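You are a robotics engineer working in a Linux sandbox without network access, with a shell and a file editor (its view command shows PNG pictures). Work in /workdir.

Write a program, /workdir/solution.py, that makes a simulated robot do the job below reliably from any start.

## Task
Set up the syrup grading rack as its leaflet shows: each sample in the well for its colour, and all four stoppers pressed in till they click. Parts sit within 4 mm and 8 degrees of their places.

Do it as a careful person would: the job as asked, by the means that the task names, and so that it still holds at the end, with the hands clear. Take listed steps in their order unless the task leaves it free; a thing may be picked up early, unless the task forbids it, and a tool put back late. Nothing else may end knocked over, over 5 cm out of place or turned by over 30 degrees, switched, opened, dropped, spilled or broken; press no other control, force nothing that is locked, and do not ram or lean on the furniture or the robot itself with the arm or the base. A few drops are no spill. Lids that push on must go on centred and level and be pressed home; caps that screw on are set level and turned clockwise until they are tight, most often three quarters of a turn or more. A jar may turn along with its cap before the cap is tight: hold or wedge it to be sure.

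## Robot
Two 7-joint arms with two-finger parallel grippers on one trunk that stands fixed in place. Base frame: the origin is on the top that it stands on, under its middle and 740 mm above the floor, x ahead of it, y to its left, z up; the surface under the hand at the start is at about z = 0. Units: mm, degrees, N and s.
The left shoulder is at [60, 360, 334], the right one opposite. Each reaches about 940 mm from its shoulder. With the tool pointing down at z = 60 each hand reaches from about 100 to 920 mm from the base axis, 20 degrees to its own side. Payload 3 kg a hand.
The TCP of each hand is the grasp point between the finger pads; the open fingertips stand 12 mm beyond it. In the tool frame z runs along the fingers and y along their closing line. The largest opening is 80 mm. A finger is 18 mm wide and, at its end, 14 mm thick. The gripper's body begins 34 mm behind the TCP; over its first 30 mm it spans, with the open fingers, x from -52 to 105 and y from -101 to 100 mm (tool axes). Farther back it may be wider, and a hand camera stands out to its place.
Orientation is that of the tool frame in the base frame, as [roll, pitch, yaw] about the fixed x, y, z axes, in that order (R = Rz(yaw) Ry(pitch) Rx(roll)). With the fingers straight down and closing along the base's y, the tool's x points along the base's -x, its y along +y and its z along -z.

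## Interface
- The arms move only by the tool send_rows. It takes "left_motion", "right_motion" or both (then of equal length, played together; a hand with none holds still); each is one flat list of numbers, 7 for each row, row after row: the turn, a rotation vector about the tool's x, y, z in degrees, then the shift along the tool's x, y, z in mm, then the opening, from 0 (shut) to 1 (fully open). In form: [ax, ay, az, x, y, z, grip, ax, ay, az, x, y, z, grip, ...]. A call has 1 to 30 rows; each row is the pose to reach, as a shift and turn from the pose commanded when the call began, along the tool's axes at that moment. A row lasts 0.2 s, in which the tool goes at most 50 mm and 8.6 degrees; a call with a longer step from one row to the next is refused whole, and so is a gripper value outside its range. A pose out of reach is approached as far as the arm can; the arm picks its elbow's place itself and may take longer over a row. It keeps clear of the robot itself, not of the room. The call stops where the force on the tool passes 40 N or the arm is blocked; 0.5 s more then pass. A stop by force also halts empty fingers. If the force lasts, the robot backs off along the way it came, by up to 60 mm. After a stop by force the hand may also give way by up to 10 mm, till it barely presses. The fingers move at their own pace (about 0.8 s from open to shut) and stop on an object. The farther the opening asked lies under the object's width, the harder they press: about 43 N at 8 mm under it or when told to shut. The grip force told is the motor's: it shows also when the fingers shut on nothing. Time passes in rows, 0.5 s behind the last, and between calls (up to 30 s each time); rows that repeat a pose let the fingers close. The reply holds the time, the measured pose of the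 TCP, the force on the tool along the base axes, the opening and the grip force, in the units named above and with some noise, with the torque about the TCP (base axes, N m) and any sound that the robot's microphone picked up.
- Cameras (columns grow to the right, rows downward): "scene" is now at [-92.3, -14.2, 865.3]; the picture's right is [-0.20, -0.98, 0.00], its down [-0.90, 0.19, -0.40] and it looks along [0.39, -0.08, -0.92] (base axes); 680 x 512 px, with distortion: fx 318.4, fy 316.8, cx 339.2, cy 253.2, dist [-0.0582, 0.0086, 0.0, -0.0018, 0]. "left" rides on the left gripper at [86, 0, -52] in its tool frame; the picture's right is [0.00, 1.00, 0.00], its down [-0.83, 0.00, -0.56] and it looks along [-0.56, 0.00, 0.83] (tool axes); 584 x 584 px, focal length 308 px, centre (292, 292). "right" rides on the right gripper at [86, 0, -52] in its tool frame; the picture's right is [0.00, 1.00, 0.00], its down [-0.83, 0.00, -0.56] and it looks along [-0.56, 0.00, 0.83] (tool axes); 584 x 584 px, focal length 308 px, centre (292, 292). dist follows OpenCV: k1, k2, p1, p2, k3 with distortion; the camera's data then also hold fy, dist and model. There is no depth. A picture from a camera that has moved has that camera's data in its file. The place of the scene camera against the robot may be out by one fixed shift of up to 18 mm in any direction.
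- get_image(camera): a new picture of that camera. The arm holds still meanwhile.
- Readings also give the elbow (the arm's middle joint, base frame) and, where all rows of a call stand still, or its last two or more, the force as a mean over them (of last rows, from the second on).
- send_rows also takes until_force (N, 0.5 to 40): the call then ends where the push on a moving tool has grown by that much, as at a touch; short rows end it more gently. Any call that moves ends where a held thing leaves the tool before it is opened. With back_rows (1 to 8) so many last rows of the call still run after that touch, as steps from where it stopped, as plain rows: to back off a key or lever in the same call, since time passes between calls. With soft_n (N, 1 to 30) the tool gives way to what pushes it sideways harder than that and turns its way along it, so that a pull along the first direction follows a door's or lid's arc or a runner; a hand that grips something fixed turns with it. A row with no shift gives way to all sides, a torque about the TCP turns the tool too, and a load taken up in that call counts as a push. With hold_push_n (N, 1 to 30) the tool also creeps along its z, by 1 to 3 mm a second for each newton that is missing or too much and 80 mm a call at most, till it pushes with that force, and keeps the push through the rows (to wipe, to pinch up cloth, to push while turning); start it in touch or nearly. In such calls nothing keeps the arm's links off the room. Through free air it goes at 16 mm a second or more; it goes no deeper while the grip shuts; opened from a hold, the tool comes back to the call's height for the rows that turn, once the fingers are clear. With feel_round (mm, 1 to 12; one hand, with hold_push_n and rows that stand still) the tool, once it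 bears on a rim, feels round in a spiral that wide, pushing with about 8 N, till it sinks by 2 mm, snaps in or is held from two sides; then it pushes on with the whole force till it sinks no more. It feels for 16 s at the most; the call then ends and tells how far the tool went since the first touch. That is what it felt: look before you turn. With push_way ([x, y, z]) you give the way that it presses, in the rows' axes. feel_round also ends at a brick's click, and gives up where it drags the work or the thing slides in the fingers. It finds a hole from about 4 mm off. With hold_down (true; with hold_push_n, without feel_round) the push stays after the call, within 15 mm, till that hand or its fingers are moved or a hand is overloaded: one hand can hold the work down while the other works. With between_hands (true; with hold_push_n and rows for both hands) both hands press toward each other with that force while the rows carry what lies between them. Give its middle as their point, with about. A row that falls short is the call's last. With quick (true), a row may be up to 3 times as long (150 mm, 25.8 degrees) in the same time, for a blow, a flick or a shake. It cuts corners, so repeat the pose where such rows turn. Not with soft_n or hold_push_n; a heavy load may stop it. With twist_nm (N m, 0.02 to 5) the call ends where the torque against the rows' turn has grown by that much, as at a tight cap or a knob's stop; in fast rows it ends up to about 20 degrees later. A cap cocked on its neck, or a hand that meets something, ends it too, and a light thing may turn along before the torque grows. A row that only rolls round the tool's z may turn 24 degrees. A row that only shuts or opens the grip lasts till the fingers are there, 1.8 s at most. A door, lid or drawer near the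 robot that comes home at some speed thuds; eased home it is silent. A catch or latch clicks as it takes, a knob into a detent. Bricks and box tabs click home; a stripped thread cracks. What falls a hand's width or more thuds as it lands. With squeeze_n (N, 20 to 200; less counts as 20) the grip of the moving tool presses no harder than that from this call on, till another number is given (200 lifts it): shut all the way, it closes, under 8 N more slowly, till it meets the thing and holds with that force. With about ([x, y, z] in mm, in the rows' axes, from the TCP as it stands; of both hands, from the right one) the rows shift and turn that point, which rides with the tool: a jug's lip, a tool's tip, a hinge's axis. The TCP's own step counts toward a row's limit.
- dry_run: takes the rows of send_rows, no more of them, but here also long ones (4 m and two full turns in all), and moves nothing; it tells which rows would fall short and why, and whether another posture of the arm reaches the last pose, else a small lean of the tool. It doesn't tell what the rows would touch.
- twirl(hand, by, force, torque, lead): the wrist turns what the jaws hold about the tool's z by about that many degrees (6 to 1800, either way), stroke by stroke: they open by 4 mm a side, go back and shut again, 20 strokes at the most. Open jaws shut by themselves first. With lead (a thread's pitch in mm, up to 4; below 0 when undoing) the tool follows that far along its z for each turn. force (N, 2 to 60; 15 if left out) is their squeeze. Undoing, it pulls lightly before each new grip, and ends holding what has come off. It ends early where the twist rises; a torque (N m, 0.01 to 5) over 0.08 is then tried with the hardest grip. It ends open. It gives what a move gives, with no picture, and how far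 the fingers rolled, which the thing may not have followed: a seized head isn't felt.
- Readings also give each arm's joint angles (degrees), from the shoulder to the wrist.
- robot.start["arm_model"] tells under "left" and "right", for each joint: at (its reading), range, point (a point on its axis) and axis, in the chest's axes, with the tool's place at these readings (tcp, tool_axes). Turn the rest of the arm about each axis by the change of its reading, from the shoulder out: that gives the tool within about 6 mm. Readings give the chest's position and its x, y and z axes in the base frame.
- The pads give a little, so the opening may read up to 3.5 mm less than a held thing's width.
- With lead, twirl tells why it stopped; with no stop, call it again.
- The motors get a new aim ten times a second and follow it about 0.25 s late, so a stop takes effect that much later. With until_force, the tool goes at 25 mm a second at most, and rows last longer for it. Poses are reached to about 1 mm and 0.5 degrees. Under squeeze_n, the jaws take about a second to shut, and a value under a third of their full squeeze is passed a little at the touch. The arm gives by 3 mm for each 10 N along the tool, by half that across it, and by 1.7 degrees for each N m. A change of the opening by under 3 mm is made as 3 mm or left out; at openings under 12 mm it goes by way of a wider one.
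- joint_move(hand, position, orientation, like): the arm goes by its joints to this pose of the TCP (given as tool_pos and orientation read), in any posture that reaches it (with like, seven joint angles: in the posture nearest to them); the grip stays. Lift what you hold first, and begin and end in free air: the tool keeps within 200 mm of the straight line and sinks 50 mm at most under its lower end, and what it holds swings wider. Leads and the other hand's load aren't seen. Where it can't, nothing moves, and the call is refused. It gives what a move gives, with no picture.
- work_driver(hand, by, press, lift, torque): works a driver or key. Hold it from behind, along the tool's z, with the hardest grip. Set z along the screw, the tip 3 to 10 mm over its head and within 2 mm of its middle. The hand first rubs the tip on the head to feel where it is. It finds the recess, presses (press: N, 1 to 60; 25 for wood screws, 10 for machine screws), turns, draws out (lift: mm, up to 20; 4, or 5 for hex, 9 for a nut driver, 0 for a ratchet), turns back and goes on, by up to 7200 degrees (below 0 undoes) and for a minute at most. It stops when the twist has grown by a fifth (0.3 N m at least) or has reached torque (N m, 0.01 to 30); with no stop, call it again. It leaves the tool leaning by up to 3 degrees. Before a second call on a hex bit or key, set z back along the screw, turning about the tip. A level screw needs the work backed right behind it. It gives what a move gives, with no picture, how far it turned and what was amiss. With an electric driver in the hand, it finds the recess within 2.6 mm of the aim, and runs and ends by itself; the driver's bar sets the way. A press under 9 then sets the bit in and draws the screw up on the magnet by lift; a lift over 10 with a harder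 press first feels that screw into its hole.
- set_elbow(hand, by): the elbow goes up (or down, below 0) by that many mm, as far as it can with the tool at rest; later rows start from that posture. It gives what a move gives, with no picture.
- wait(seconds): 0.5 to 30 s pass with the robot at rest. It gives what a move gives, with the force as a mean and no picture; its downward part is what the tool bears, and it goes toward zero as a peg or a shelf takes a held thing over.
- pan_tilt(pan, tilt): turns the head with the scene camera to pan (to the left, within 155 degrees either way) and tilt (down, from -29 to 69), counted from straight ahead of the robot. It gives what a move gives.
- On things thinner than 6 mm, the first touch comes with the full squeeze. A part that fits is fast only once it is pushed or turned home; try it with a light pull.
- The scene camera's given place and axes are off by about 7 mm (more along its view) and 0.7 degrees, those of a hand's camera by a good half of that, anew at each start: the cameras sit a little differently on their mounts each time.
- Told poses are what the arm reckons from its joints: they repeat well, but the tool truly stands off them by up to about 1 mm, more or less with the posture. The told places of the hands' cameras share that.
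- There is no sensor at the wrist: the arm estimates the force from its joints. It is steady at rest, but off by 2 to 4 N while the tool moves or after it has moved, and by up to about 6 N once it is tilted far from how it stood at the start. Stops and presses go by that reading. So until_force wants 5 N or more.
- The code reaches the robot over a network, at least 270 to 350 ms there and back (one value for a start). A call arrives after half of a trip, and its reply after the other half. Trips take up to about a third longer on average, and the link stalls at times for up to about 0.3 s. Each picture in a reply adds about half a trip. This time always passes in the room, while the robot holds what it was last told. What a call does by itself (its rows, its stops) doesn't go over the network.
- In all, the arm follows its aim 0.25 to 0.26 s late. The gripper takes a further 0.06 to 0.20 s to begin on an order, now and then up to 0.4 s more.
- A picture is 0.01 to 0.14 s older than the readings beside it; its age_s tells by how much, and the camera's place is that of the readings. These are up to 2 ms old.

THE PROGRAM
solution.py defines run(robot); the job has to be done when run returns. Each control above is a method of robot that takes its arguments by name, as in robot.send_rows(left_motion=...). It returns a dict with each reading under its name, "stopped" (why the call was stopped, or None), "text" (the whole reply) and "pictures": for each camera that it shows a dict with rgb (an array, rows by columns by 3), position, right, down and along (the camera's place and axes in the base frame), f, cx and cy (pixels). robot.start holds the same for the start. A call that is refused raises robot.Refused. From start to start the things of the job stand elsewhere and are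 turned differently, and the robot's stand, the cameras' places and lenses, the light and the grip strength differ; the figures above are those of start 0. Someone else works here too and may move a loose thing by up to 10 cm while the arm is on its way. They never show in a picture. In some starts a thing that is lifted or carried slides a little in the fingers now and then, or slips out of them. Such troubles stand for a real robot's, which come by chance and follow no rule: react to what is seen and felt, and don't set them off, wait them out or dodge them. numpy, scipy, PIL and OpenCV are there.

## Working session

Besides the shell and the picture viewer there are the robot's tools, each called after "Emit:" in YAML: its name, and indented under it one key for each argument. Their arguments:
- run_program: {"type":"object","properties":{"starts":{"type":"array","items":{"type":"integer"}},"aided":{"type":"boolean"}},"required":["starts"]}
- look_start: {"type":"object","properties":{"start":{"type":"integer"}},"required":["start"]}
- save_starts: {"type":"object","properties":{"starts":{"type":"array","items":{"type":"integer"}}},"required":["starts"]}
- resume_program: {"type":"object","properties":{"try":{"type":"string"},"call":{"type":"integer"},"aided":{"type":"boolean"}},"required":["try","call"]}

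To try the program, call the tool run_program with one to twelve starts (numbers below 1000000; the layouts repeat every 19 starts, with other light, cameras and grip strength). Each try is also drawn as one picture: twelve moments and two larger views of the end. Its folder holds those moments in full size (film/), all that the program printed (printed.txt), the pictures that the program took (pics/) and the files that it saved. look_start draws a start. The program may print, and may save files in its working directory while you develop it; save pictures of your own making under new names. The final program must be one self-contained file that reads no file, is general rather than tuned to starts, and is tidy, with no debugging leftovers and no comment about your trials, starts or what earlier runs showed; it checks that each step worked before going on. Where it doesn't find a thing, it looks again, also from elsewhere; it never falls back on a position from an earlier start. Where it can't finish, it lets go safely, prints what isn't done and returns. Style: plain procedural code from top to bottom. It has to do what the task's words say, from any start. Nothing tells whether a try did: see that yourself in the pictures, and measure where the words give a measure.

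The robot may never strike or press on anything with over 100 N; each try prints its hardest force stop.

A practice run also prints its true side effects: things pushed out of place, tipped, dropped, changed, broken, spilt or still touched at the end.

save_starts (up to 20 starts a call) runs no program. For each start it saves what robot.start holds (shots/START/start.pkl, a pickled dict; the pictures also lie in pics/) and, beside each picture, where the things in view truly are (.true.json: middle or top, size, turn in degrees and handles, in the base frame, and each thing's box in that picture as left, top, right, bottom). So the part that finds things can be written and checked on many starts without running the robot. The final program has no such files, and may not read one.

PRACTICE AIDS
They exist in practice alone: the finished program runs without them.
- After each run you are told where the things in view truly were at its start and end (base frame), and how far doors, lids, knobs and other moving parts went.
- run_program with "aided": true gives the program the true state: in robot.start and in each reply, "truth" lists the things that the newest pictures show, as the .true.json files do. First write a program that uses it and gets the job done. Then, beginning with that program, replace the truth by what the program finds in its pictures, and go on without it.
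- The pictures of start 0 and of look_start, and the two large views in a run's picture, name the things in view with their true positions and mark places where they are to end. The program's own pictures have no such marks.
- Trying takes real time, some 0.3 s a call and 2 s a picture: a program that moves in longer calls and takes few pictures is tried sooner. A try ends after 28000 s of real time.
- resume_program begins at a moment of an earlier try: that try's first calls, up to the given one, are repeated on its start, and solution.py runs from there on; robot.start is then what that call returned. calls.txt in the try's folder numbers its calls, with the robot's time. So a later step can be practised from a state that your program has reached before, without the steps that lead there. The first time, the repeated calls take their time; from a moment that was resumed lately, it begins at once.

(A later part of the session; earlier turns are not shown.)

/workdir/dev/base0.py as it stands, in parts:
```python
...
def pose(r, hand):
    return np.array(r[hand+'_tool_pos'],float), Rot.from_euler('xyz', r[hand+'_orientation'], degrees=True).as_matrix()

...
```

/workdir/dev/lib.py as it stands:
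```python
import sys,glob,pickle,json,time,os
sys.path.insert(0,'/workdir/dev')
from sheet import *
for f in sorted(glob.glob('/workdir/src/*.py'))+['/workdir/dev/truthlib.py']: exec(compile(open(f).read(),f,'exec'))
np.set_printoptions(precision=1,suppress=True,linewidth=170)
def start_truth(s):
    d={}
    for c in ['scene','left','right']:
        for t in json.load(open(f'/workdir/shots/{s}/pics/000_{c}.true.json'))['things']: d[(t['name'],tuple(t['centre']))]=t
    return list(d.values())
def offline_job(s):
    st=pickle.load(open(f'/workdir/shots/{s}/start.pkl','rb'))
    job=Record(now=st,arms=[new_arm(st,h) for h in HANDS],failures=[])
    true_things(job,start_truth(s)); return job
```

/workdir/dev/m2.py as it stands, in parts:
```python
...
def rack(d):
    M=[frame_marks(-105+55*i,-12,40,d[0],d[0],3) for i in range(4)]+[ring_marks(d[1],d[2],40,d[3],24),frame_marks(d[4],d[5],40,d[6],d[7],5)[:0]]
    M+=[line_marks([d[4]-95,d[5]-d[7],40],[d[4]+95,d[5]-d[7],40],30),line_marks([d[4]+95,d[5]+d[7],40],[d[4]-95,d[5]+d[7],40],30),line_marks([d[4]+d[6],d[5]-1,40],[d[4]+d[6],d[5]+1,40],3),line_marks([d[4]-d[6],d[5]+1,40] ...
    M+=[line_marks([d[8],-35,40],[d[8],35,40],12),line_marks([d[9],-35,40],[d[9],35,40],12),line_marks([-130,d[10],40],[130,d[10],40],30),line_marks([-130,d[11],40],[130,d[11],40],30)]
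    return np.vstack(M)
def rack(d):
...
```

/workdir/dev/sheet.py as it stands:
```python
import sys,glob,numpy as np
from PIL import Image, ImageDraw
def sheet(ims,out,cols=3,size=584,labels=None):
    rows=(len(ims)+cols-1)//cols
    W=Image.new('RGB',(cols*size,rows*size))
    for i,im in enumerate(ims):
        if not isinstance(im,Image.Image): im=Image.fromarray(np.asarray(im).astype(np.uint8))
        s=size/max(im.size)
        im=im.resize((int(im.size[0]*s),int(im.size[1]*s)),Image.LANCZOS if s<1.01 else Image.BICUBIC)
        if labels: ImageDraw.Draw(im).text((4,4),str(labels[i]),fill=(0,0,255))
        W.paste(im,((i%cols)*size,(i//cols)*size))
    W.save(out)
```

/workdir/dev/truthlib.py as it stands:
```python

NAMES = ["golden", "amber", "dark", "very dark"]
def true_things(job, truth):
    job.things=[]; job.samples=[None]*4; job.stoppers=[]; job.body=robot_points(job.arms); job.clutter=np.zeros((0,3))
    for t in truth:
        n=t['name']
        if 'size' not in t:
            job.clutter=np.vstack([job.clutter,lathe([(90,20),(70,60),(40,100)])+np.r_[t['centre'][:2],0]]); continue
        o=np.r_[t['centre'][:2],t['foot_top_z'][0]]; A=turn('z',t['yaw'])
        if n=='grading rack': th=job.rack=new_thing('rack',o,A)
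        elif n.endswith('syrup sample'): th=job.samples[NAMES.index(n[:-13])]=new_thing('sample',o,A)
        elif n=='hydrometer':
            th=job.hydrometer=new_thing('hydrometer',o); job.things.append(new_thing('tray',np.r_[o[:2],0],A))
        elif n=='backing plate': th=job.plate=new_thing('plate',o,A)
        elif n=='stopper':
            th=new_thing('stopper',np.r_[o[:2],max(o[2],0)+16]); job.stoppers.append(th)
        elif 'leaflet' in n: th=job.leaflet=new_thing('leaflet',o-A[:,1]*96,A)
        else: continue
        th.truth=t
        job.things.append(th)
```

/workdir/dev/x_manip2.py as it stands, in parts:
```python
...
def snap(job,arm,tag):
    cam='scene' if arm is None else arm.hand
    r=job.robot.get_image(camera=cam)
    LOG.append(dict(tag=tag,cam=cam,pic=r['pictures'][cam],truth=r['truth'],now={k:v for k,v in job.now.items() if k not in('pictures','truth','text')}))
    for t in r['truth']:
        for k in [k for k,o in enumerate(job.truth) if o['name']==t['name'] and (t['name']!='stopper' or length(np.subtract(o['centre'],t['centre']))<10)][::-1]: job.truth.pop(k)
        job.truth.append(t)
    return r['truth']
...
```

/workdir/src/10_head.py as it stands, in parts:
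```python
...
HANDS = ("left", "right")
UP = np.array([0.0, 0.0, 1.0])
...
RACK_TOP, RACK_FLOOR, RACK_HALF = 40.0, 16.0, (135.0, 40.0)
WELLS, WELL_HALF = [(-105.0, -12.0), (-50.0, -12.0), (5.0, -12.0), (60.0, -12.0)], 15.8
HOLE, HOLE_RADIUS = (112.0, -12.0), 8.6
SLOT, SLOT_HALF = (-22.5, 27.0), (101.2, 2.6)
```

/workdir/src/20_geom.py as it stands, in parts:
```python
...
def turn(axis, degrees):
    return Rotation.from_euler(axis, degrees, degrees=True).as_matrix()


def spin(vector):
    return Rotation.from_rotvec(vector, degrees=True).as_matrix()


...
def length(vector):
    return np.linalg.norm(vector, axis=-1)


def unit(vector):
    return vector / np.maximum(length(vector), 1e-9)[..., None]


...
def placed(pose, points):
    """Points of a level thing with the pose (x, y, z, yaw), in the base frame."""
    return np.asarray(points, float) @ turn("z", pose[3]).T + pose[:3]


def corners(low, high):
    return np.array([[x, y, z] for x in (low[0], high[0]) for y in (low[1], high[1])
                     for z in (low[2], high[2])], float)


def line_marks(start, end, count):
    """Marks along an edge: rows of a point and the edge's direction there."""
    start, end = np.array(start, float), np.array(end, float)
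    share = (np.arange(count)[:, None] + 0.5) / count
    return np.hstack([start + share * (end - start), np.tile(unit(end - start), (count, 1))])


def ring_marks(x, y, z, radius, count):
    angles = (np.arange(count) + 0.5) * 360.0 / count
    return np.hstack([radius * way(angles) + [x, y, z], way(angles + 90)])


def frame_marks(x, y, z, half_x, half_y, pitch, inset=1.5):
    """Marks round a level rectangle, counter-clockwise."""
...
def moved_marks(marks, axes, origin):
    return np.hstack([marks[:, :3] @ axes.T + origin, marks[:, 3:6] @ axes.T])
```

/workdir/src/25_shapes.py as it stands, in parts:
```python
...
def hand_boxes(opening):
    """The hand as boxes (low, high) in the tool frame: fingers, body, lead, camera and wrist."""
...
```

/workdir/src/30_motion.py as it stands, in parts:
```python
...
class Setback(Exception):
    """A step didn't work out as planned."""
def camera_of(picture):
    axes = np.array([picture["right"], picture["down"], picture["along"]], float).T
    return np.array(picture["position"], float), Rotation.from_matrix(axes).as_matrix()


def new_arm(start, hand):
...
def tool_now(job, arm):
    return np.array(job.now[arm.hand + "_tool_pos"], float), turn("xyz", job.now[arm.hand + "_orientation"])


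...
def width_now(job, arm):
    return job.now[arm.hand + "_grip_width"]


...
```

View /workdir/pics/a.png

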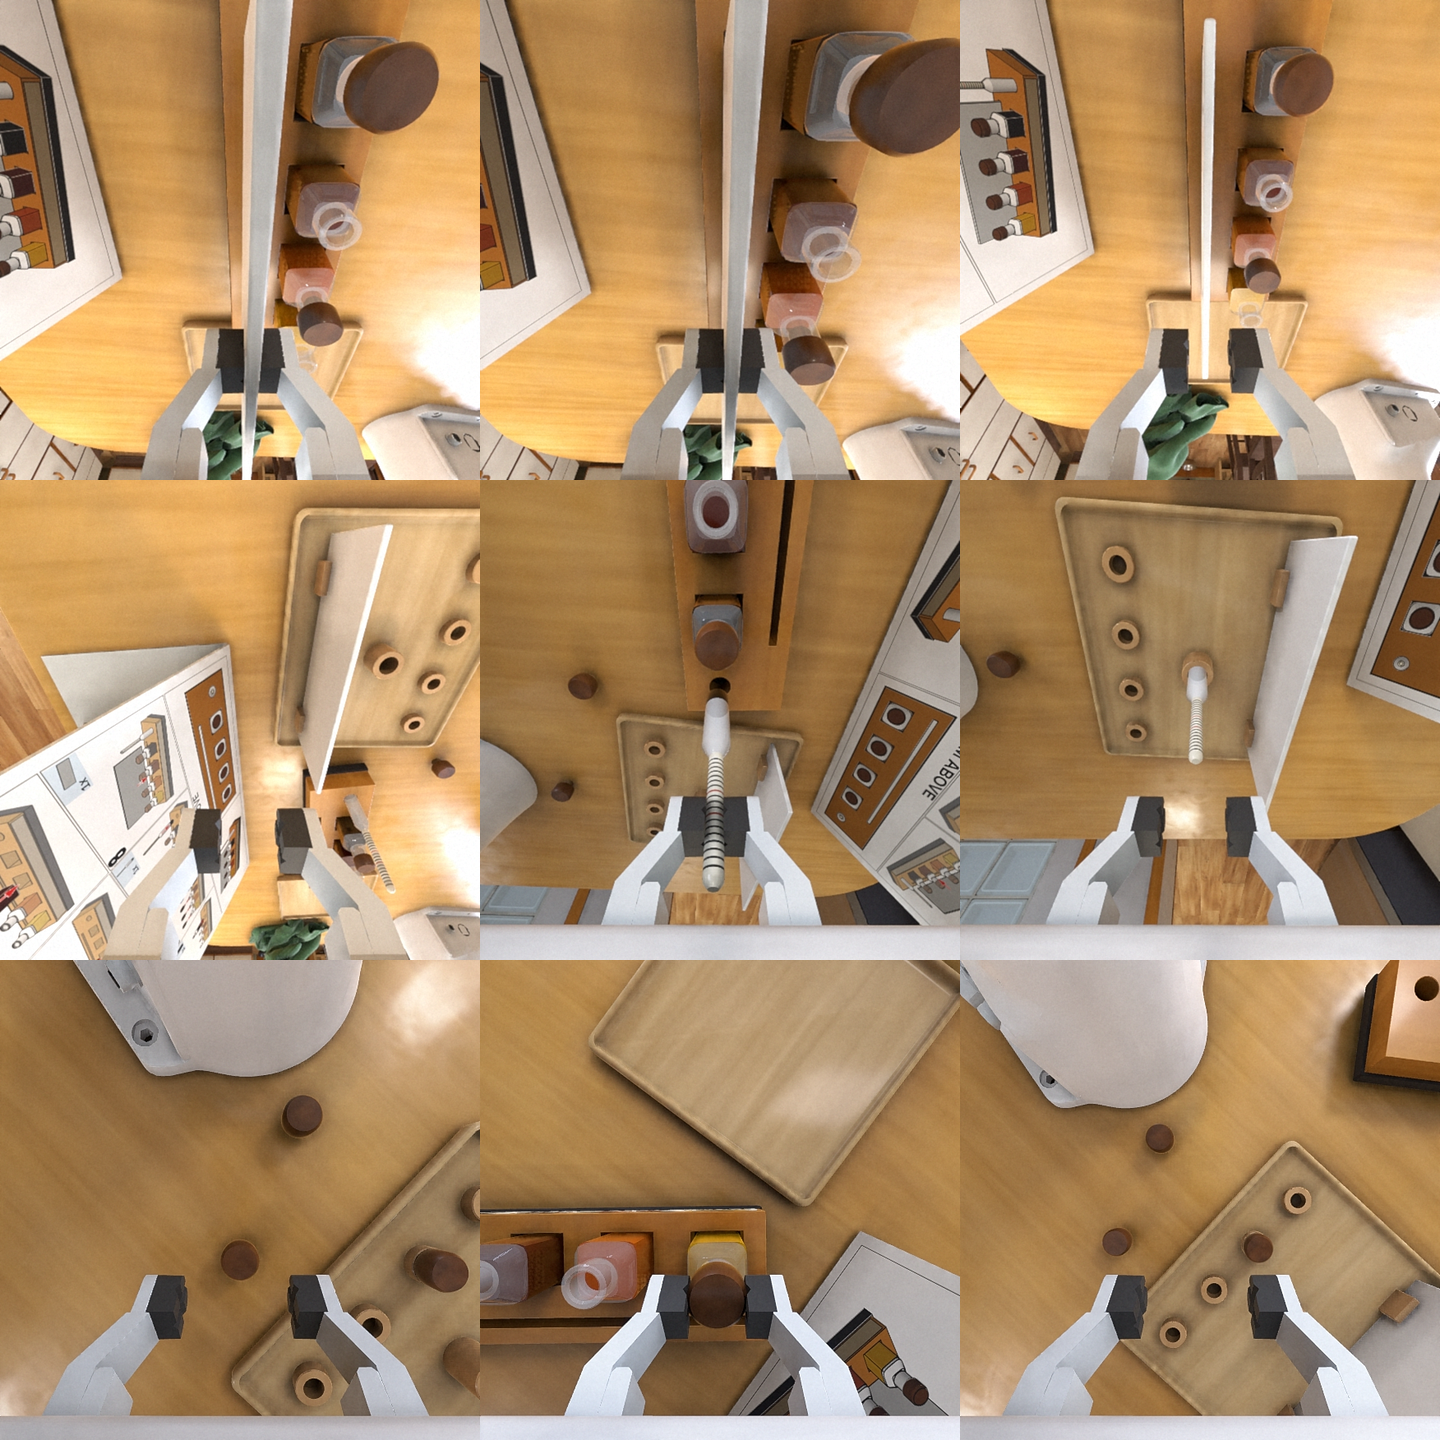

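```bash
cd /workdir; cat > src/40_views.py <<'E'

# ---------------------------------------------------------------- pictures

def view_of(picture, arm, place, axes, opening):
    """A hand camera's picture, with the tool's pose when it was taken."""
    eye, camera = camera_of(picture)
    rgb = cv2.GaussianBlur(np.asarray(picture["rgb"], np.float32), (0, 0), 0.7)
    view = Record(arm=arm, told=(eye, camera), focal=float(picture["f"]), rgb=rgb, place=place, tool=axes,
                  opening=opening, centre=np.array([picture["cx"], picture["cy"]]) - 0.5)
    aim(view, arm.mount)
    return view


def aim(view, mount):
    """Sets the camera's true place and axes from the error of its mount."""
    eye, camera = view.told
    view.eye, view.axes, view.free = eye + camera @ mount[:3], camera @ spin(mount[3:]), None


def look(job, arm):
    picture = job.robot.get_image(camera=arm.hand)["pictures"][arm.hand]
    return view_of(picture, arm, *tool_now(job, arm), width_now(job, arm))


def project(view, points):
    local = (points - view.eye) @ view.axes
    return view.focal * local[..., :2] / np.maximum(local[..., 2:], 3.0) + view.centre


def sample(image, pixels):
    """Values of an image at pixels in an array of any shape; 0 outside it."""
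    flat = pixels.reshape(-1, 2).astype(np.float32)
    padded = np.vstack([flat, np.zeros((-len(flat) % 1024, 2), np.float32)]).reshape(-1, 1024, 2)
    values = cv2.remap(image, padded, None, cv2.INTER_LINEAR)
    return values.reshape((-1,) + image.shape[2:])[:len(flat)].reshape(pixels.shape[:-1] + image.shape[2:])


def blot(mask, view, vertices, margin):
    """Clears the pixels of a mask that a convex body covers."""
    hull = cv2.convexHull(np.clip(project(view, vertices), -4000, 4000).round().astype(np.int32))
    cv2.fillConvexPoly(mask, hull, 0)
    cv2.polylines(mask, [hull], True, 0, 2 * margin + 1)


def free_pixels(view):
    """1 where the hand doesn't hide the room."""
    if view.free is None:
        view.free = np.pad(np.ones(np.subtract(view.rgb.shape[:2], 4), np.uint8), 2)
        for box in hand_boxes(view.opening)[:7]:
            blot(view.free, view, corners(*box) @ view.tool.T + view.place, 3 if view.arm.mount.any() else 16)
    return view.free


def plan_grid(low, high, pitch):
    """Points of a level grid, x along the columns."""
    xs, ys = (np.arange(a, b + 0.01, pitch) for a, b in zip(low, high))
    return np.stack([*np.meshgrid(xs, ys), np.zeros((len(ys), len(xs)))], -1)


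def from_above(view, image, points):
    """An image laid out on a grid of points, and where it is valid."""
    pixels = project(view, points)
    return sample(image, pixels), sample(free_pixels(view), pixels) > 0


def find_edges(view, marks, reach, free):
    """The strongest edge within reach pixels across each mark: its pixel, the normal, and its contrast (0 if none)."""
    pixels = project(view, marks[:, :3])
    along = unit(project(view, marks[:, :3] + 0.5 * marks[:, 3:6]) - pixels)
    normals, steps = along[:, ::-1] * [1, -1], np.arange(-reach - 1, reach + 1.1, 0.5)
    line = pixels[:, None] + normals[:, None] * steps[:, None]
    colours = sum(sample(view.rgb, line + shift * along[:, None]) for shift in (-1, 0, 1)) / 3
    slope = length(colours[:, 2:] - colours[:, :-2]) / np.sqrt(colours[:, 1:-1].mean(-1) + 30)
    before, here, after = slope[:, :-2], slope[:, 1:-1], slope[:, 2:]
    peaks = here * (here >= before) * (here > after) / (1 + (steps[2:-2] / reach) ** 2)
    index, best = np.arange(len(marks)), peaks.argmax(1)
    before, here, after = before[index, best], here[index, best], after[index, best]
    offsets = steps[2:-2][best] + 0.25 * np.clip((before - after) / np.minimum(before - 2 * here + after, -1e-6), -1, 1)
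    visible = (sample(free, pixels) > 0) & ((marks[:, :3] - view.eye) @ view.axes[:, 2] > 20)
    return pixels + normals * offsets[:, None], normals, here * (peaks[index, best] > 0), visible
E
cat > src/50_rack.py <<'E'

# ---------------------------------------------------------------- finding the rack, and the cameras' mounts

def rack_marks():
    wells = [frame_marks(x, y, RACK_TOP, WELL_HALF, WELL_HALF, 4, 2.5) for x, y in WELLS]
    return np.vstack(wells + [ring_marks(*HOLE, RACK_TOP, HOLE_RADIUS, 20), frame_marks(*SLOT, RACK_TOP, *SLOT_HALF, 6),
                              frame_marks(0, 0, RACK_TOP, *RACK_HALF, 7, 4)])


def rack_pattern(yaw, pitch):
    """The rack's top as a pattern: 1 in its openings, below 0 on the wood between them."""
    x, y, _ = np.moveaxis(plan_grid((-144, -144), (144, 144), pitch) @ turn("z", yaw), -1, 0)
    dark = (abs(x - SLOT[0]) < SLOT_HALF[0]) & (abs(y - SLOT[1]) < SLOT_HALF[1])
    dark |= np.hypot(x - HOLE[0], y - HOLE[1]) < HOLE_RADIUS
    for well in WELLS:
        dark |= np.maximum(abs(x - well[0]), abs(y - well[1])) < WELL_HALF
    wood = (abs(x) < RACK_HALF[0] - 2) & (abs(y) < RACK_HALF[1] - 2) & ~dark
    return (dark / dark.sum() - wood / wood.sum()).astype(np.float32)


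def spot_rack(view, middle, span, yaws):
    """The best match of the rack's pattern within a span round a place: (score, pose)."""
    pitch = 2.0
    grid = plan_grid(middle[:2] - span - 144, middle[:2] + span + 144, pitch)
    red, valid = from_above(view, np.log(view.rgb[..., 0] + 10), grid + RACK_TOP * UP)
    around = cv2.morphologyEx(np.where(valid, red, 0), cv2.MORPH_CLOSE, np.ones((25, 25), np.uint8))
    dark = (np.clip((around - red - 0.15) / 0.3, 0, 1) * valid).astype(np.float32)
    best = (-1.0, None)
    for yaw in yaws:
        _, score, _, (column, row) = cv2.minMaxLoc(cv2.matchTemplate(dark, rack_pattern(yaw, pitch), cv2.TM_CCORR))
        best = max(best, (score, np.r_[grid[row + 72, column + 72], yaw]), key=lambda entry: entry[0])
    return best


def calibrate(arm, views, guess):
    """Fits the error of a hand camera's mount and the rack's pose to pictures of the rack. Returns that pose."""
    marks, outline = rack_marks(), corners((-135, -40, RACK_TOP), (135, 40, RACK_TOP))[::2]
    spotted = [(view, *spot_rack(view, guess, 30, guess[3] + np.arange(-4, 4.1, 1.0))) for view in views]
    seen = [(view, project(view, placed(pose, outline))) for view, score, pose in spotted if score > 0.35]
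    if len(seen) < 3:
        raise Setback(f"the {arm.hand} camera didn't see the rack often enough")
    start, spread = np.r_[guess, np.zeros(6)], np.array([30, 30, 0.7, 10, 4, 4, 4, 0.5, 0.5, 0.5])

    def shown(state, view, points):
        aim(view, state[4:])
        return project(view, placed(state[:4], points))

    state = least_squares(lambda state: np.concatenate(
        [(shown(state, view, outline) - pixels).ravel() / 2 for view, pixels in seen] + [(state - start) / spread]),
        start, loss="soft_l1").x
    for reach in (5.0, 3.0, 2.0, 1.5):
        arm.mount, edges = state[4:], []
        for view, _ in seen:
            aim(view, arm.mount)
            pixels, normals, contrast, visible = find_edges(view, moved_marks(marks, turn("z", state[3]), state[:3]),
                                                            reach, free_pixels(view))
            good = visible & (contrast > 0.5)
            edges.append((view, marks[good, :3], pixels[good], normals[good]))
        fit = least_squares(lambda state: np.concatenate(
            [((shown(state, view, points) - pixels) * normals).sum(1) for view, points, pixels, normals in edges]
            + [(state - start) / spread * 0.3]), state, loss="cauchy", f_scale=reach / 5)
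        state = fit.x
    if np.median(np.abs(fit.fun)) > 0.5 or len(fit.fun) < 400:
        raise Setback(f"the {arm.hand} camera's pictures of the rack don't agree")
    arm.mount = state[4:]
    for view in views:
        aim(view, arm.mount)
    return state[:4], np.median(np.abs(fit.fun)), len(seen)
E
cat >> dev/lib.py <<'E'
LOGS={0:'011_start0',1:'010_start1',7:'010_start7',19:'014_start19',31:'014_start31',35:'014_start35',20:'014_start20',26:'014_start26',24:'014_start24',5:'007_start5',13:'007_start13',16:'007_start16'}
for d in sorted(glob.glob('/workdir/runs/*/log.pkl')):
    n=d.split('/')[-2]
    if int(n[:3])>14: LOGS[int(n.split('start')[1])]=n
def load(s):
    st,L=pickle.load(open(f'/workdir/runs/{LOGS[s]}/log.pkl','rb'))
    job=Record(now=st,arms=[new_arm(st,h) for h in HANDS],failures=[],things=[])
    f=f'/workdir/dev/mounts/{s}.npy'
    if os.path.exists(f):
        m=np.load(f)
        for a,x in zip(job.arms,m): a.mount=x[4:]; a.rack=x[:4]
    for e in L:
        if e['cam']!='scene':
            a=job.arms[HANDS.index(e['cam'])]; n=e['now']
            e['view']=view_of(e['pic'],a,np.array(n[a.hand+'_tool_pos']),turn('xyz',n[a.hand+'_orientation']),n[a.hand+'_grip_width'])
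    T=[]
    for e in L:
        if e['tag'] in('scene','survey','calib'):
            for t in e['truth']:
                if not any(o['name']==t['name'] and (t['name']!='stopper' or length(np.subtract(o['centre'],t['centre']))<10) for o in T): T.append(t)
    return job,L,T
def named(T,n): return [t for t in T if n in t['name']]
E
mkdir -p dev/mounts; cd dev; cat > t_cal.py <<'E'
from lib import *
np.set_printoptions(precision=2)
for s in (map(int,sys.argv[1:]) if sys.argv[1:] else LOGS):
    if os.path.exists(f'mounts/{s}.npy'): os.remove(f'mounts/{s}.npy')
    job,L,T=load(s); t=named(T,'rack')[0]; t0=time.time()
    sv=[e['view'] for e in L if e['tag']=='survey']
    R=[spot_rack(v,np.r_[350,v.eye[1]],np.array([150,300]),np.arange(0,360,4.)) for v in sv]
    sc,g=max(R,key=lambda r:r[0])
    print(s,t['centre'][:2],t['yaw'],[(round(r[0],2),int(length(r[1][:2]-t['centre'][:2]))) for r in R],round(time.time()-t0,1))
    M=[]
    for a in job.arms:
        p,med,n=calibrate(a,[e['view'] for e in L if e['tag'] in('survey','calib') and e['cam']==a.hand],g)
        print('   ',p-np.r_[t['centre'][:2],0,t['yaw']%360],a.mount,round(med,2),n); M.append(np.r_[p,a.mount])
    np.save(f'mounts/{s}.npy',M)
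E
OMP_NUM_THREADS=1 python3 t_cal.py
```

```text
0 [356.0, -76.0] -85.0 [(0.38, 168), (0.9, 2), (0.71, 2), (0.9, 3)] 0.5
    [-0.86 -0.75 -5.69  0.79] [-2.01 -6.46  4.05 -0.07  0.32 -0.57] 0.22 4
    [-1.63 -0.44 -2.39  0.34] [ 4.61 -3.04 -0.21  0.03 -0.49 -0.21] 0.24 5
1 [317.0, 126.0] 136.0 [(0.93, 6), (0.94, 4), (0.28, 194), (0.86, 4)] 0.4
    [ 0.77  0.92 -0.97  0.36] [ 0.56 -4.02 -3.47 -0.27 -0.22 -0.19] 0.21 5
    [ 1.07 -0.68 -5.68 -0.09] [-0.58 -1.03 -4.94  0.2  -0.41  0.03] 0.16 4
7 [309.0, -125.0] -15.0 [(0.34, 753), (0.81, 2), (0.9, 3), (0.89, 3)] 0.5
    [ 0.09 -0.37 -2.37  0.24] [-3.37 -2.83 -2.08 -0.2   0.43  0.11] 0.3 4
    [-1.   -0.9  -0.88 -0.07] [-0.03  2.76 -1.23  0.12 -0.01 -0.16] 0.17 5
19 [356.0, -76.0] -85.0 [(0.35, 174), (0.87, 4), (0.71, 6), (0.93, 5)] 0.4
    [-0.53  1.35 -1.09  0.44] [ 2.93 -1.92 -7.08  0.2  -0.2  -0.18] 0.22 4
    [ 0.56  0.25 -0.16  0.13] [-1.93 -4.   -1.9  -0.16 -0.3   0.07] 0.28 5
31 [321.0, -180.0] 158.0 [(0.32, 807), (0.63, 55), (0.83, 6), (0.83, 4)] 0.4
    [ 0.58  1.27  3.71 -0.18] [-2.27 -1.81  0.48 -0.48 -0.26  0.01] 0.16 4
    [ 0.95  0.31 -0.56  0.01] [-4.31  1.45  5.48 -0.2   0.33 -0.15] 0.18 5
35 [319.0, -139.0] -143.0 [(0.33, 770), (0.86, 4), (0.86, 2), (0.85, 1)] 0.4
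    [-0.26  1.62 -8.45  0.96] [-3.67 -3.1  11.56  0.08  0.09 -0.8 ] 0.19 4
    [ 0.69  0.39 -0.64  0.13] [ 1.22  0.53 -2.1  -0.02 -0.2   0.24] 0.15 5
20 [317.0, 126.0] 136.0 [(0.87, 8), (0.89, 3), (0.29, 195), (0.86, 6)] 0.4
    [-0.01  1.23 -1.77  0.45] [ 1.53 -4.63 11.62  0.06  0.14 -0.07] 0.24 5
    [0.71 0.1  0.31 0.6 ] [-0.54 -0.38 -5.19  0.    0.35 -0.49] 0.31 4
26 [309.0, -125.0] -15.0 [(0.33, 749), (0.84, 1), (0.87, 2), (0.87, 1)] 0.4
    [-0.14  0.29  5.86 -0.4 ] [-1.56  2.86 -2.69 -0.29  0.05  0.86] 0.13 4
    [0.45 0.12 0.91 0.13] [ 0.82 -0.16  1.77  0.12 -0.17  0.14] 0.28 5
24 [314.0, -5.0] 179.0 [(0.39, 73), (0.9, 4), (0.54, 70), (0.91, 4)] 0.4
    [-0.78  0.89 -0.9   0.37] [ 1.3   2.06  5.2   0.29  0.3  -0.2 ] 0.22 4
    [-0.18  0.41 -0.5   0.12] [ 3.13  0.87 -7.66 -0.04 -0.26  0.12] 0.23 5
5 [314.0, -5.0] 179.0 [(0.51, 51), (0.91, 3), (0.54, 55), (0.94, 4)] 0.4
    [-0.45  0.83  0.48  0.15] [-1.09 -0.81 -4.02 -0.38  0.12 -0.29] 0.17 5
    [-0.21  0.01 -0.    0.35] [-0.27 -4.   -3.19  0.01 -0.01  0.2 ] 0.4 5
13 [307.0, 142.0] -9.0 [(0.47, 71), (0.92, 3), (0.47, 59), (0.86, 3)] 0.5
    [-0.45 -0.06 -1.25  0.45] [ 1.38 -4.06  2.61  0.03 -0.14 -0.23] 0.27 5
    [-0.06  0.72 -1.45  0.35] [-4.46 -1.45 -9.52  0.03  0.22  0.13] 0.17 5
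16 [319.0, -139.0] -143.0 [(0.62, 59), (0.88, 5), (0.48, 57), (0.83, 1)] 0.5
    [-0.47  0.17  0.76  0.19] [-0.77 -5.26  3.16  0.01 -0.43  0.11] 0.17 5
    [0.57 0.27 0.02 0.39] [-1.71 -1.91 -5.02 -0.32  0.26  0.16] 0.4 5
```

```bash
cd /workdir; sed -i 's/np.array(\[30, 30, 0.7, 10, 4, 4, 4, 0.5, 0.5, 0.5\])/np.array([30, 30, 0.01, 10, 4, 4, 4, 0.4, 0.4, 0.4])/' src/50_rack.py; cd dev; OMP_NUM_THREADS=1 python3 t_cal.py | grep -v "^[0-9]"; cat > t.py <<'E'
from lib import *
ims=[]
for s,i in ((19,1),(35,3),(24,4),(20,13)):
    job,L,T=load(s); v=L[i]['view']; im=np.asarray(L[i]['pic']['rgb'])
    c=project(v,v.place+v.tool@[0,v.opening/2+4,3]); x0,y0=int(c[0])-60,int(c[1])-60
    z=cv2.resize(im[y0:y0+120,x0:x0+120],None,fx=6,fy=6,interpolation=cv2.INTER_CUBIC)
    for x in (-8.8,8.8):
      for y in (0,8):
        for zz in (-5.5,12):
            p=(project(v,v.place+v.tool@[x,v.opening/2+y,zz])-[x0,y0]+0.5)*6
            cv2.circle(z,tuple(p.astype(int)),3,(255,0,0),-1)
    ims.append(z); print(v.opening)
sheet(ims,'../pics/a.png',2,600)
E
python3 t.py
```

```text
    [-0.9  -0.72 -0.    0.37] [-1.9  -2.84 -0.51  0.04  0.21 -0.17] 0.22 4
    [-1.62 -0.43 -0.    0.38] [ 4.43 -0.92 -1.95  0.23 -0.44 -0.26] 0.24 5
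    [ 0.77  0.93 -0.    0.34] [ 0.63 -3.16 -4.22 -0.18 -0.24 -0.17] 0.2 5
    [ 1.07 -0.73 -0.    0.33] [-0.71  2.22 -9.62  0.21 -0.3  -0.37] 0.18 4
    [ 0.1  -0.38 -0.    0.06] [-3.29 -1.5  -4.03 -0.2   0.37  0.28] 0.29 4
    [-0.97 -0.92 -0.   -0.05] [-0.05  3.48 -1.88  0.19  0.   -0.18] 0.17 5
    [-0.54  1.35 -0.    0.35] [ 2.95 -1.23 -7.96  0.22 -0.22 -0.11] 0.22 4
    [ 0.56  0.24 -0.    0.13] [-1.93 -3.89 -2.03 -0.15 -0.3   0.06] 0.28 5
    [0.57 1.28 0.   0.06] [-2.39 -3.91  3.51 -0.48 -0.18 -0.21] 0.16 4
    [ 0.95  0.31 -0.    0.02] [-4.3   1.92  5.06 -0.15  0.33 -0.16] 0.18 5
    [-0.21  1.65 -0.    0.38] [-3.48  1.76  4.69  0.12 -0.08 -0.25] 0.2 4
    [ 0.69  0.38 -0.    0.14] [ 1.2   1.12 -2.59  0.04 -0.19  0.23] 0.15 5
    [-0.    1.26 -0.    0.45] [ 1.67 -2.98 10.22  0.24  0.11 -0.06] 0.23 5
    [0.71 0.1  0.   0.58] [-0.54 -0.56 -4.93  0.    0.35 -0.47] 0.32 4
    [-0.19  0.3   0.    0.03] [-1.75 -0.51  2.17 -0.3   0.18  0.45] 0.13 4
    [0.42 0.14 0.   0.08] [ 0.85 -0.76  2.49  0.09 -0.19  0.19] 0.28 5
    [-0.77  0.89 -0.    0.25] [ 1.31  2.61  4.48  0.3   0.28 -0.09] 0.22 4
    [-0.17  0.41 -0.    0.15] [ 3.12  1.19 -8.05 -0.03 -0.24  0.09] 0.22 5
    [-0.46  0.83  0.    0.17] [-1.11 -1.13 -3.64 -0.39  0.13 -0.31] 0.17 5
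    [-0.21  0.01 -0.    0.35] [-0.27 -3.98 -3.19  0.01 -0.01  0.2 ] 0.4 5
    [-0.41 -0.03 -0.    0.41] [ 1.43 -3.16  1.66  0.08 -0.16 -0.19] 0.27 5
    [-0.04  0.72 -0.    0.41] [ -4.49  -0.31 -10.71   0.11   0.24   0.07] 0.16 5
    [-0.48  0.17  0.    0.21] [-0.79 -5.9   3.77 -0.04 -0.42  0.09] 0.17 5
    [ 0.56  0.27 -0.    0.36] [-1.82 -1.92 -5.01 -0.32  0.28  0.2 ] 0.39 5
80.0
79.9
79.9
30.0
```

View /workdir/pics/a.png

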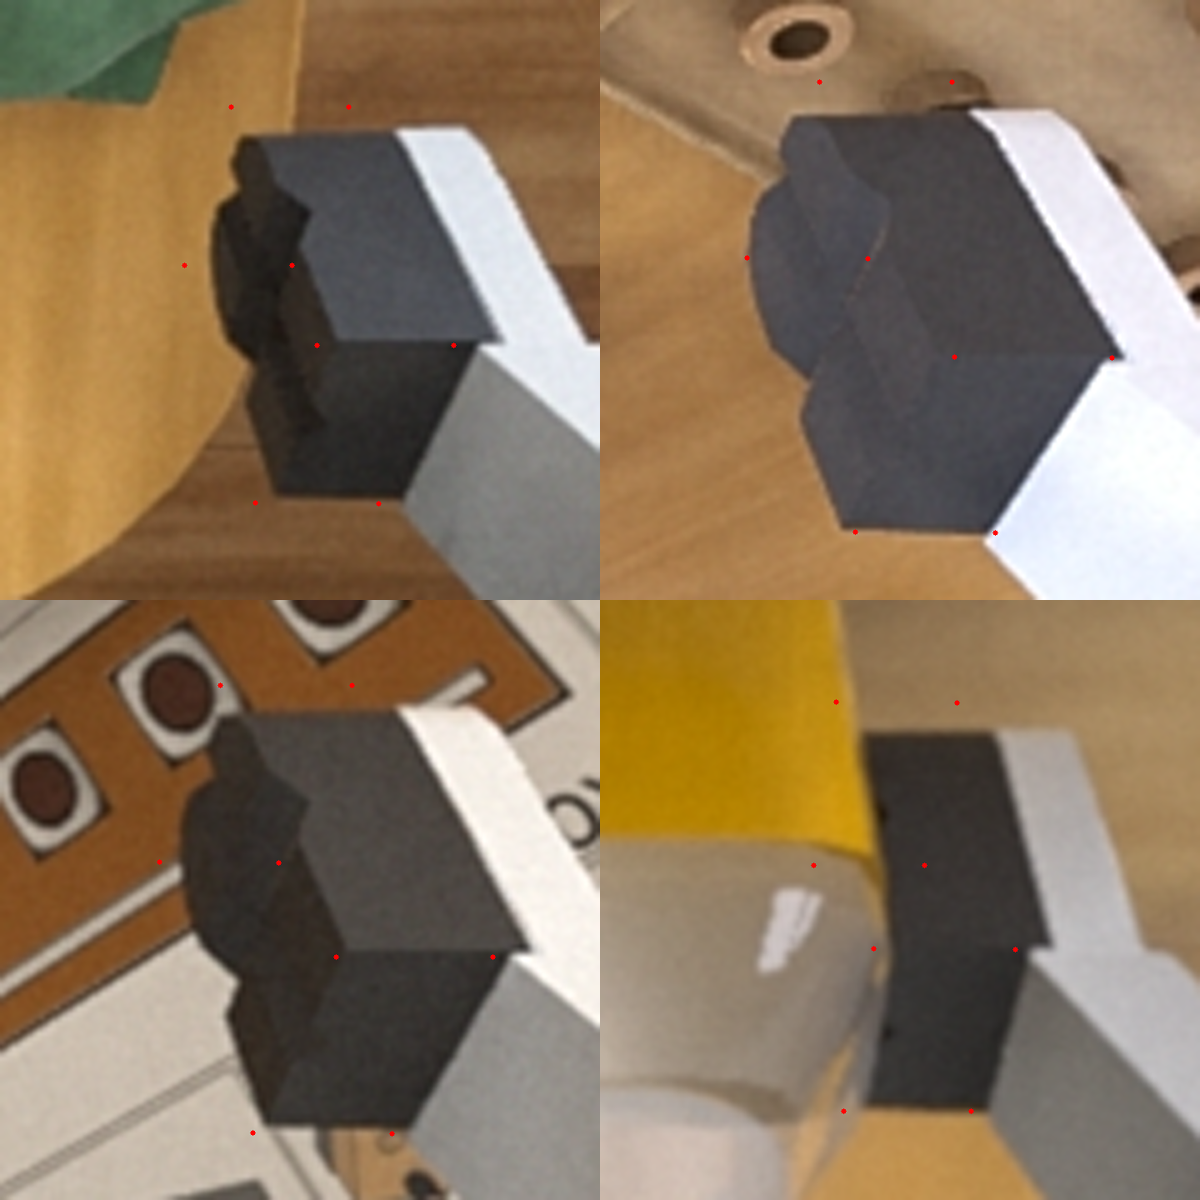

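```bash
cd /workdir/dev; cat > t.py <<'E'
from lib import *
np.set_printoptions(precision=2)
lines={'L1':((8.8,9.6,-3.5),(8.8,9.6,7.5),0,1),'L2':((-7,8.4,-5.5),(7,8.4,-5.5),2,1),'L3':((8.8,3,9.5),(8.8,12,9.5),0,2),'L4':((-8.8,1.5,-5.3),(-8.8,6.5,-5.3),0,2)}
R={k:[] for k in lines}
for s in LOGS:
    job,L,T=load(s)
    for a in job.arms:
        V=[e['view'] for e in L if e['tag'] in('survey','calib') and e['cam']==a.hand and e['view'].opening>79]
        for k,(p,q,fix,var) in lines.items():
            out=[]
            for sg in (1,-1):
                m=line_marks(np.multiply(p,[1,sg,1])+[0,sg*40,0],np.multiply(q,[1,sg,1])+[0,sg*40,0],6); r=[]
                for v in V:
                    px,n,c,vis=find_edges(v,moved_marks(m,v.tool,v.place),7.,np.ones((584,584),np.uint8))
                    d=np.c_[(px-v.centre)/v.focal,np.ones(len(px))]@v.axes.T@v.tool; o=(v.eye-v.place)@v.tool
                    P=o+d*((p[fix]-o[fix])/d[:,fix])[:,None]
                    r.append(P[:,var]*sg-v.opening/2 if var==1 else P[:,var])
                out.append(np.median(r,0))
            R[k].append(np.r_[np.mean(out,0),np.mean(out[0]-out[1])/2])
for k in R: print(k,np.median(R[k],0),np.std(R[k],0))
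print(np.array(R['L1'])[:,-1])
E
python3 t.py
```

```text
L1 [9.42 9.42 9.42 9.41 9.39 9.39 0.2 ] [0.3  0.3  0.3  0.29 0.29 0.3  0.58]
L2 [8.61 8.57 8.6  8.58 8.57 8.58 0.11] [0.31 0.31 0.31 0.31 0.31 0.31 0.53]
L3 [9.54 9.59 9.56 9.41 9.54 9.78 0.01] [0.42 0.48 0.46 0.48 0.46 0.49 0.12]
L4 [-5.48 -5.53 -5.56 -5.56 -5.59 -5.59  0.03] [0.39 0.37 0.37 0.38 0.37 0.37 0.1 ]
[-1.13  0.49  0.7  -0.04 -0.73 -0.95  0.79  1.06  0.59  0.15  0.19  0.25  1.04  0.87 -0.05 -0.37  0.53  0.24  0.44 -0.09 -0.54  0.16  0.22 -0.32]
```

```bash
cd /workdir; cat >> src/40_views.py <<'E'


def solve(misfit, state, start, spread, scale, rounds=3):
    """Lessens errors in pixels, heeding those over the scale less, with a state that is expected near its start."""
    for _ in range(rounds):
        errors = misfit(state)
        slopes = np.array([misfit(state + step) - errors for step in 0.01 * np.eye(len(state))]) / 0.01
        weighted = slopes / (1 + (errors / scale) ** 2)
        state = state - np.linalg.solve(weighted @ slopes.T + np.diag(spread ** -2.0),
                                        weighted @ errors + (state - start) / spread ** 2)
    return state
E
python3 - <<'E'
s=open('src/50_rack.py').read()
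s=s[:s.index("def calibrate")]+'''def finger_marks(opening):
    """Edges of the black pads, in the tool's frame."""
    edges = [((8.8, 9.4, -3.5), (8.8, 9.4, 7.5)), ((-7, 8.6, -5.5), (7, 8.6, -5.5)),
             ((8.8, 3, 9.55), (8.8, 12, 9.55)), ((-8.8, 1.5, -5.55), (-8.8, 6.5, -5.55))]
    marks = np.vstack([line_marks(start, end, 6) for start, end in edges]) + [0, opening / 2, 0, 0, 0, 0]
    return np.vstack([marks, marks * [1, -1, 1, 1, -1, 1]])


def calibrate(arm, views, guess):
    """Fits the error of a hand camera's mount to its pictures of the rack and the fingers. Returns the rack's pose."""
    spotted = [(view, *spot_rack(view, guess, 24, guess[3] + np.arange(-4, 4.1, 1.0))) for view in views]
    outline = corners((-135, -40, RACK_TOP), (135, 40, RACK_TOP))[::2]
    seen = [(view, project(view, placed(pose, outline))) for view, score, pose in spotted if score > 0.45]
    if len(seen) < 3:
        raise Setback(f"the {arm.hand} camera didn't see the rack often enough")
    # The state: the rack's pose, the mount's error, and the arm's own small error in each picture.
    start = np.r_[guess, np.zeros(6 + 6 * len(seen))]
    spread = np.r_[30, 30, 0.01, 10, 5, 5, 5, 0.4, 0.4, 0.4, np.tile([0.5, 0.5, 0.5, 0.08, 0.08, 0.08], len(seen))]

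    def shown(state, index, marks, on_rack):
        view = seen[index][0]
        aim(view, state[4:10] + on_rack * state[10:].reshape(-1, 6)[index])
        return moved_marks(marks, *((turn("z", state[3]), state[:3]) if on_rack else (view.tool, view.place)))

    def corner_errors(state):
        marks = np.hstack([outline, outline])
        return np.concatenate([(project(view, shown(state, index, marks, True)[:, :3]) - pixels).ravel() / 3
                               for index, (view, pixels) in enumerate(seen)])

    def edge_errors(state):
        return np.concatenate([((project(seen[index][0], shown(state, index, marks, on_rack)[:, :3]) - pixels)
                                * normals).sum(1) for index, marks, on_rack, pixels, normals in edges])

    state = solve(corner_errors, start, start, spread, 3.0, 5)
    for reach in (5.0, 3.0, 3.0, 2.0, 1.5):
        arm.mount, edges = state[4:10], []
        for (index, (view, _)), on_rack in product(enumerate(seen), (True, False) if reach < 5 else (True,)):
            marks = rack_marks() if on_rack else finger_marks(view.opening)
            in_room = shown(state, index, marks, on_rack)
            pixels, normals, contrast, visible = find_edges(view, in_room, reach * (1 if on_rack else 2), free_pixels(view))
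            good = (visible | (not on_rack)) & (contrast > 0.5)
            edges.append((index, marks[good], on_rack, pixels[good], normals[good]))
        state = solve(edge_errors, state, start, spread, reach / 3)
    errors = np.abs(edge_errors(state))
    if np.median(errors) > 0.5 or len(errors) < 400:
        raise Setback(f"the {arm.hand} camera's pictures of the rack don't agree")
    arm.mount = state[4:10]
    for view in views:
        aim(view, arm.mount)
    return state[:4], np.median(errors), state[10:].reshape(-1,6).std(0)
'''
open('src/50_rack.py','w').write(s)
E
cd dev; OMP_NUM_THREADS=1 python3 t_cal.py | grep -v "^[0-9]"; python3 t.py
```

```text
    [-0.66 -0.68 -0.    0.24] [-0.44 -2.82 -0.48  0.02 -0.   -0.11] 0.24 [0.29 0.07 0.22 0.02 0.04 0.02]
    [-1.4  0.1 -0.   0.3] [ 3.86 -1.31 -1.71  0.13 -0.26 -0.1 ] 0.26 [0.21 0.22 0.11 0.04 0.03 0.01]
    [ 0.71  0.63 -0.    0.33] [-0.11 -3.18 -4.16 -0.2  -0.19 -0.14] 0.22 [0.13 0.14 0.14 0.02 0.02 0.01]
    [ 0.96 -0.56 -0.    0.38] [-0.86  1.35 -9.65  0.04 -0.21 -0.38] 0.17 [0.09 0.13 0.13 0.03 0.01 0.02]
    [ 0.   -0.35  0.    0.02] [-2.61 -1.82 -4.62 -0.27  0.26  0.25] 0.33 [0.2  0.06 0.1  0.02 0.03 0.02]
    [-1.   -0.5  -0.   -0.04] [ 0.97  3.34 -1.94  0.12 -0.05 -0.24] 0.18 [0.2  0.22 0.27 0.03 0.02 0.01]
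    [-0.72  1.16  0.    0.23] [ 2.4  -1.71 -8.11  0.08 -0.2   0.02] 0.22 [0.03 0.12 0.08 0.02 0.01 0.03]
    [ 0.58  0.25 -0.    0.15] [-3.35 -5.04 -1.98 -0.3  -0.06  0.14] 0.3 [0.28 0.22 0.1  0.02 0.04 0.04]
    [0.42 1.25 0.   0.16] [-3.44 -3.96  3.35 -0.48 -0.05 -0.27] 0.18 [0.18 0.13 0.11 0.02 0.02 0.01]
    [ 0.85  0.36  0.   -0.13] [-4.15  1.5   4.82 -0.2   0.28 -0.02] 0.21 [0.08 0.11 0.18 0.02 0.01 0.02]
    [-0.22  1.27 -0.    0.27] [-3.2   2.03  4.79  0.12 -0.22 -0.17] 0.19 [0.17 0.07 0.14 0.02 0.03 0.01]
    [ 0.62  0.22 -0.    0.13] [ 0.94  0.27 -2.86 -0.09 -0.18  0.26] 0.17 [0.12 0.14 0.16 0.02 0.01 0.02]
    [ 0.02  0.89 -0.    0.34] [ 0.78 -3.7  10.25  0.08  0.15  0.05] 0.23 [0.18 0.2  0.13 0.02 0.02 0.03]
    [0.97 0.12 0.   0.37] [-1.16  0.01 -4.9   0.12  0.36 -0.24] 0.34 [0.16 0.08 0.16 0.02 0.01 0.02]
    [-0.14  0.3   0.    0.15] [-1.99 -0.07  1.91 -0.21  0.25  0.35] 0.14 [0.09 0.04 0.12 0.01 0.01 0.01]
    [0.31 0.36 0.   0.08] [ 1.19 -0.4   2.09  0.12 -0.2   0.19] 0.32 [0.14 0.09 0.2  0.02 0.   0.02]
    [-0.87  0.51  0.    0.04] [1.32 2.69 4.58 0.27 0.12 0.09] 0.26 [0.07 0.23 0.12 0.01 0.02 0.03]
    [-0.26  0.33 -0.    0.38] [ 2.72  0.23 -8.21 -0.19 -0.11 -0.11] 0.24 [0.09 0.07 0.1  0.01 0.01 0.03]
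    [-0.52  0.53  0.    0.17] [-1.59 -0.5  -3.49 -0.3   0.14 -0.3 ] 0.19 [0.14 0.15 0.1  0.01 0.02 0.01]
    [-0.26 -0.07  0.    0.27] [-0.02 -4.62 -3.37 -0.08 -0.06  0.26] 0.43 [0.08 0.08 0.08 0.02 0.01 0.03]
    [-0.28  0.12  0.    0.41] [ 2.18 -3.22  1.7   0.05 -0.22 -0.21] 0.27 [0.19 0.06 0.21 0.01 0.01 0.01]
    [0.09 0.91 0.   0.45] [ -4.77   0.18 -11.14   0.08   0.28   0.04] 0.18 [0.16 0.11 0.15 0.01 0.01 0.01]
    [-0.51  0.15  0.    0.26] [-1.15 -5.67  3.75 -0.   -0.36  0.07] 0.21 [0.09 0.07 0.1  0.01 0.01 0.01]
    [0.68 0.1  0.   0.41] [-1.45 -1.87 -5.41 -0.36  0.18  0.12] 0.38 [0.13 0.06 0.11 0.01 0.02 0.02]
L1 [9.46 9.45 9.44 9.42 9.42 9.4  0.02] [0.12 0.13 0.12 0.12 0.11 0.11 0.11]
L2 [8.62 8.6  8.62 8.6  8.59 8.59 0.01] [0.11 0.11 0.11 0.11 0.11 0.1  0.12]
L3 [ 9.55  9.57  9.59  9.58  9.47  9.77 -0.03] [0.16 0.2  0.2  0.2  0.3  0.16 0.13]
L4 [-5.5  -5.54 -5.55 -5.59 -5.61 -5.62  0.  ] [0.09 0.08 0.09 0.1  0.11 0.1  0.05]
[-0.12  0.1   0.03  0.01 -0.24  0.04  0.15  0.02 -0.15  0.1   0.13 -0.04  0.08  0.02 -0.07 -0.07  0.09  0.28 -0.04 -0.01  0.11 -0.01 -0.03 -0.05]
```

```bash
cd /workdir; sed -i 's/np.median(errors) > 0.5 or/np.median(errors) > 0.7 or/' src/50_rack.py; cd dev; cat >> lib.py <<'E'
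def crop(e,centre,half_mm,size=600,pts=(),cols=((255,0,0),(0,255,0),(0,0,255),(255,0,255))):
    v=e['view']; c=project(v,np.array(centre,float)); h=half_mm*v.focal/((np.array(centre)-v.eye)@v.axes[:,2]); k=size/(2*h)
    M=np.array([[k,0,-k*(c[0]-h)],[0,k,-k*(c[1]-h)]]); z=cv2.warpAffine(np.asarray(e['pic']['rgb']),M,(size,size),flags=cv2.INTER_CUBIC)
    for P,col in zip(pts,cols):
        q=(P if P.shape[1]==2 else project(v,P[:,:3]))
        for p in q@M[:,:2].T+M[:,2]:
            if np.abs(p).max()<5000: cv2.circle(z,(int(round(p[0])),int(round(p[1]))),1+(size>400),col,-1)
    return z
def tags(L,*k): return [e for e in L if tuple(e['tag'][:len(k)])==k]
E
cat > t.py <<'E'
from lib import *
ims=[]
for s,k,i in ((20,'B',1),(20,'held',2),(20,'A',1),(35,'B',3),(35,'held',1),(24,'B',0)):
    job,L,T=load(s); e=tags(L,k,'sample')[i]; t=min(named(e['truth'],e['tag'][2]['name']),key=lambda t:1)
    pose=np.r_[t['centre'][:2],t['foot_top_z'][0],t['yaw']]
    P=[placed(pose,np.vstack([frame_marks(0,0,z,15,15,5,0)[:,:3] for z in (0,50)])),placed(pose,np.vstack([ring_marks(0,0,73,10.5,24)[:,:3],ring_marks(0,0,73,7,16)[:,:3]])),placed(pose,ring_marks(0,0,58,10.5,24)[:,:3])]
    ims.append(crop(e,t['centre'],50,520,P))
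sheet(ims,'../pics/a.png',3,520)
E
python3 t.py
```

```text
(no output)
```

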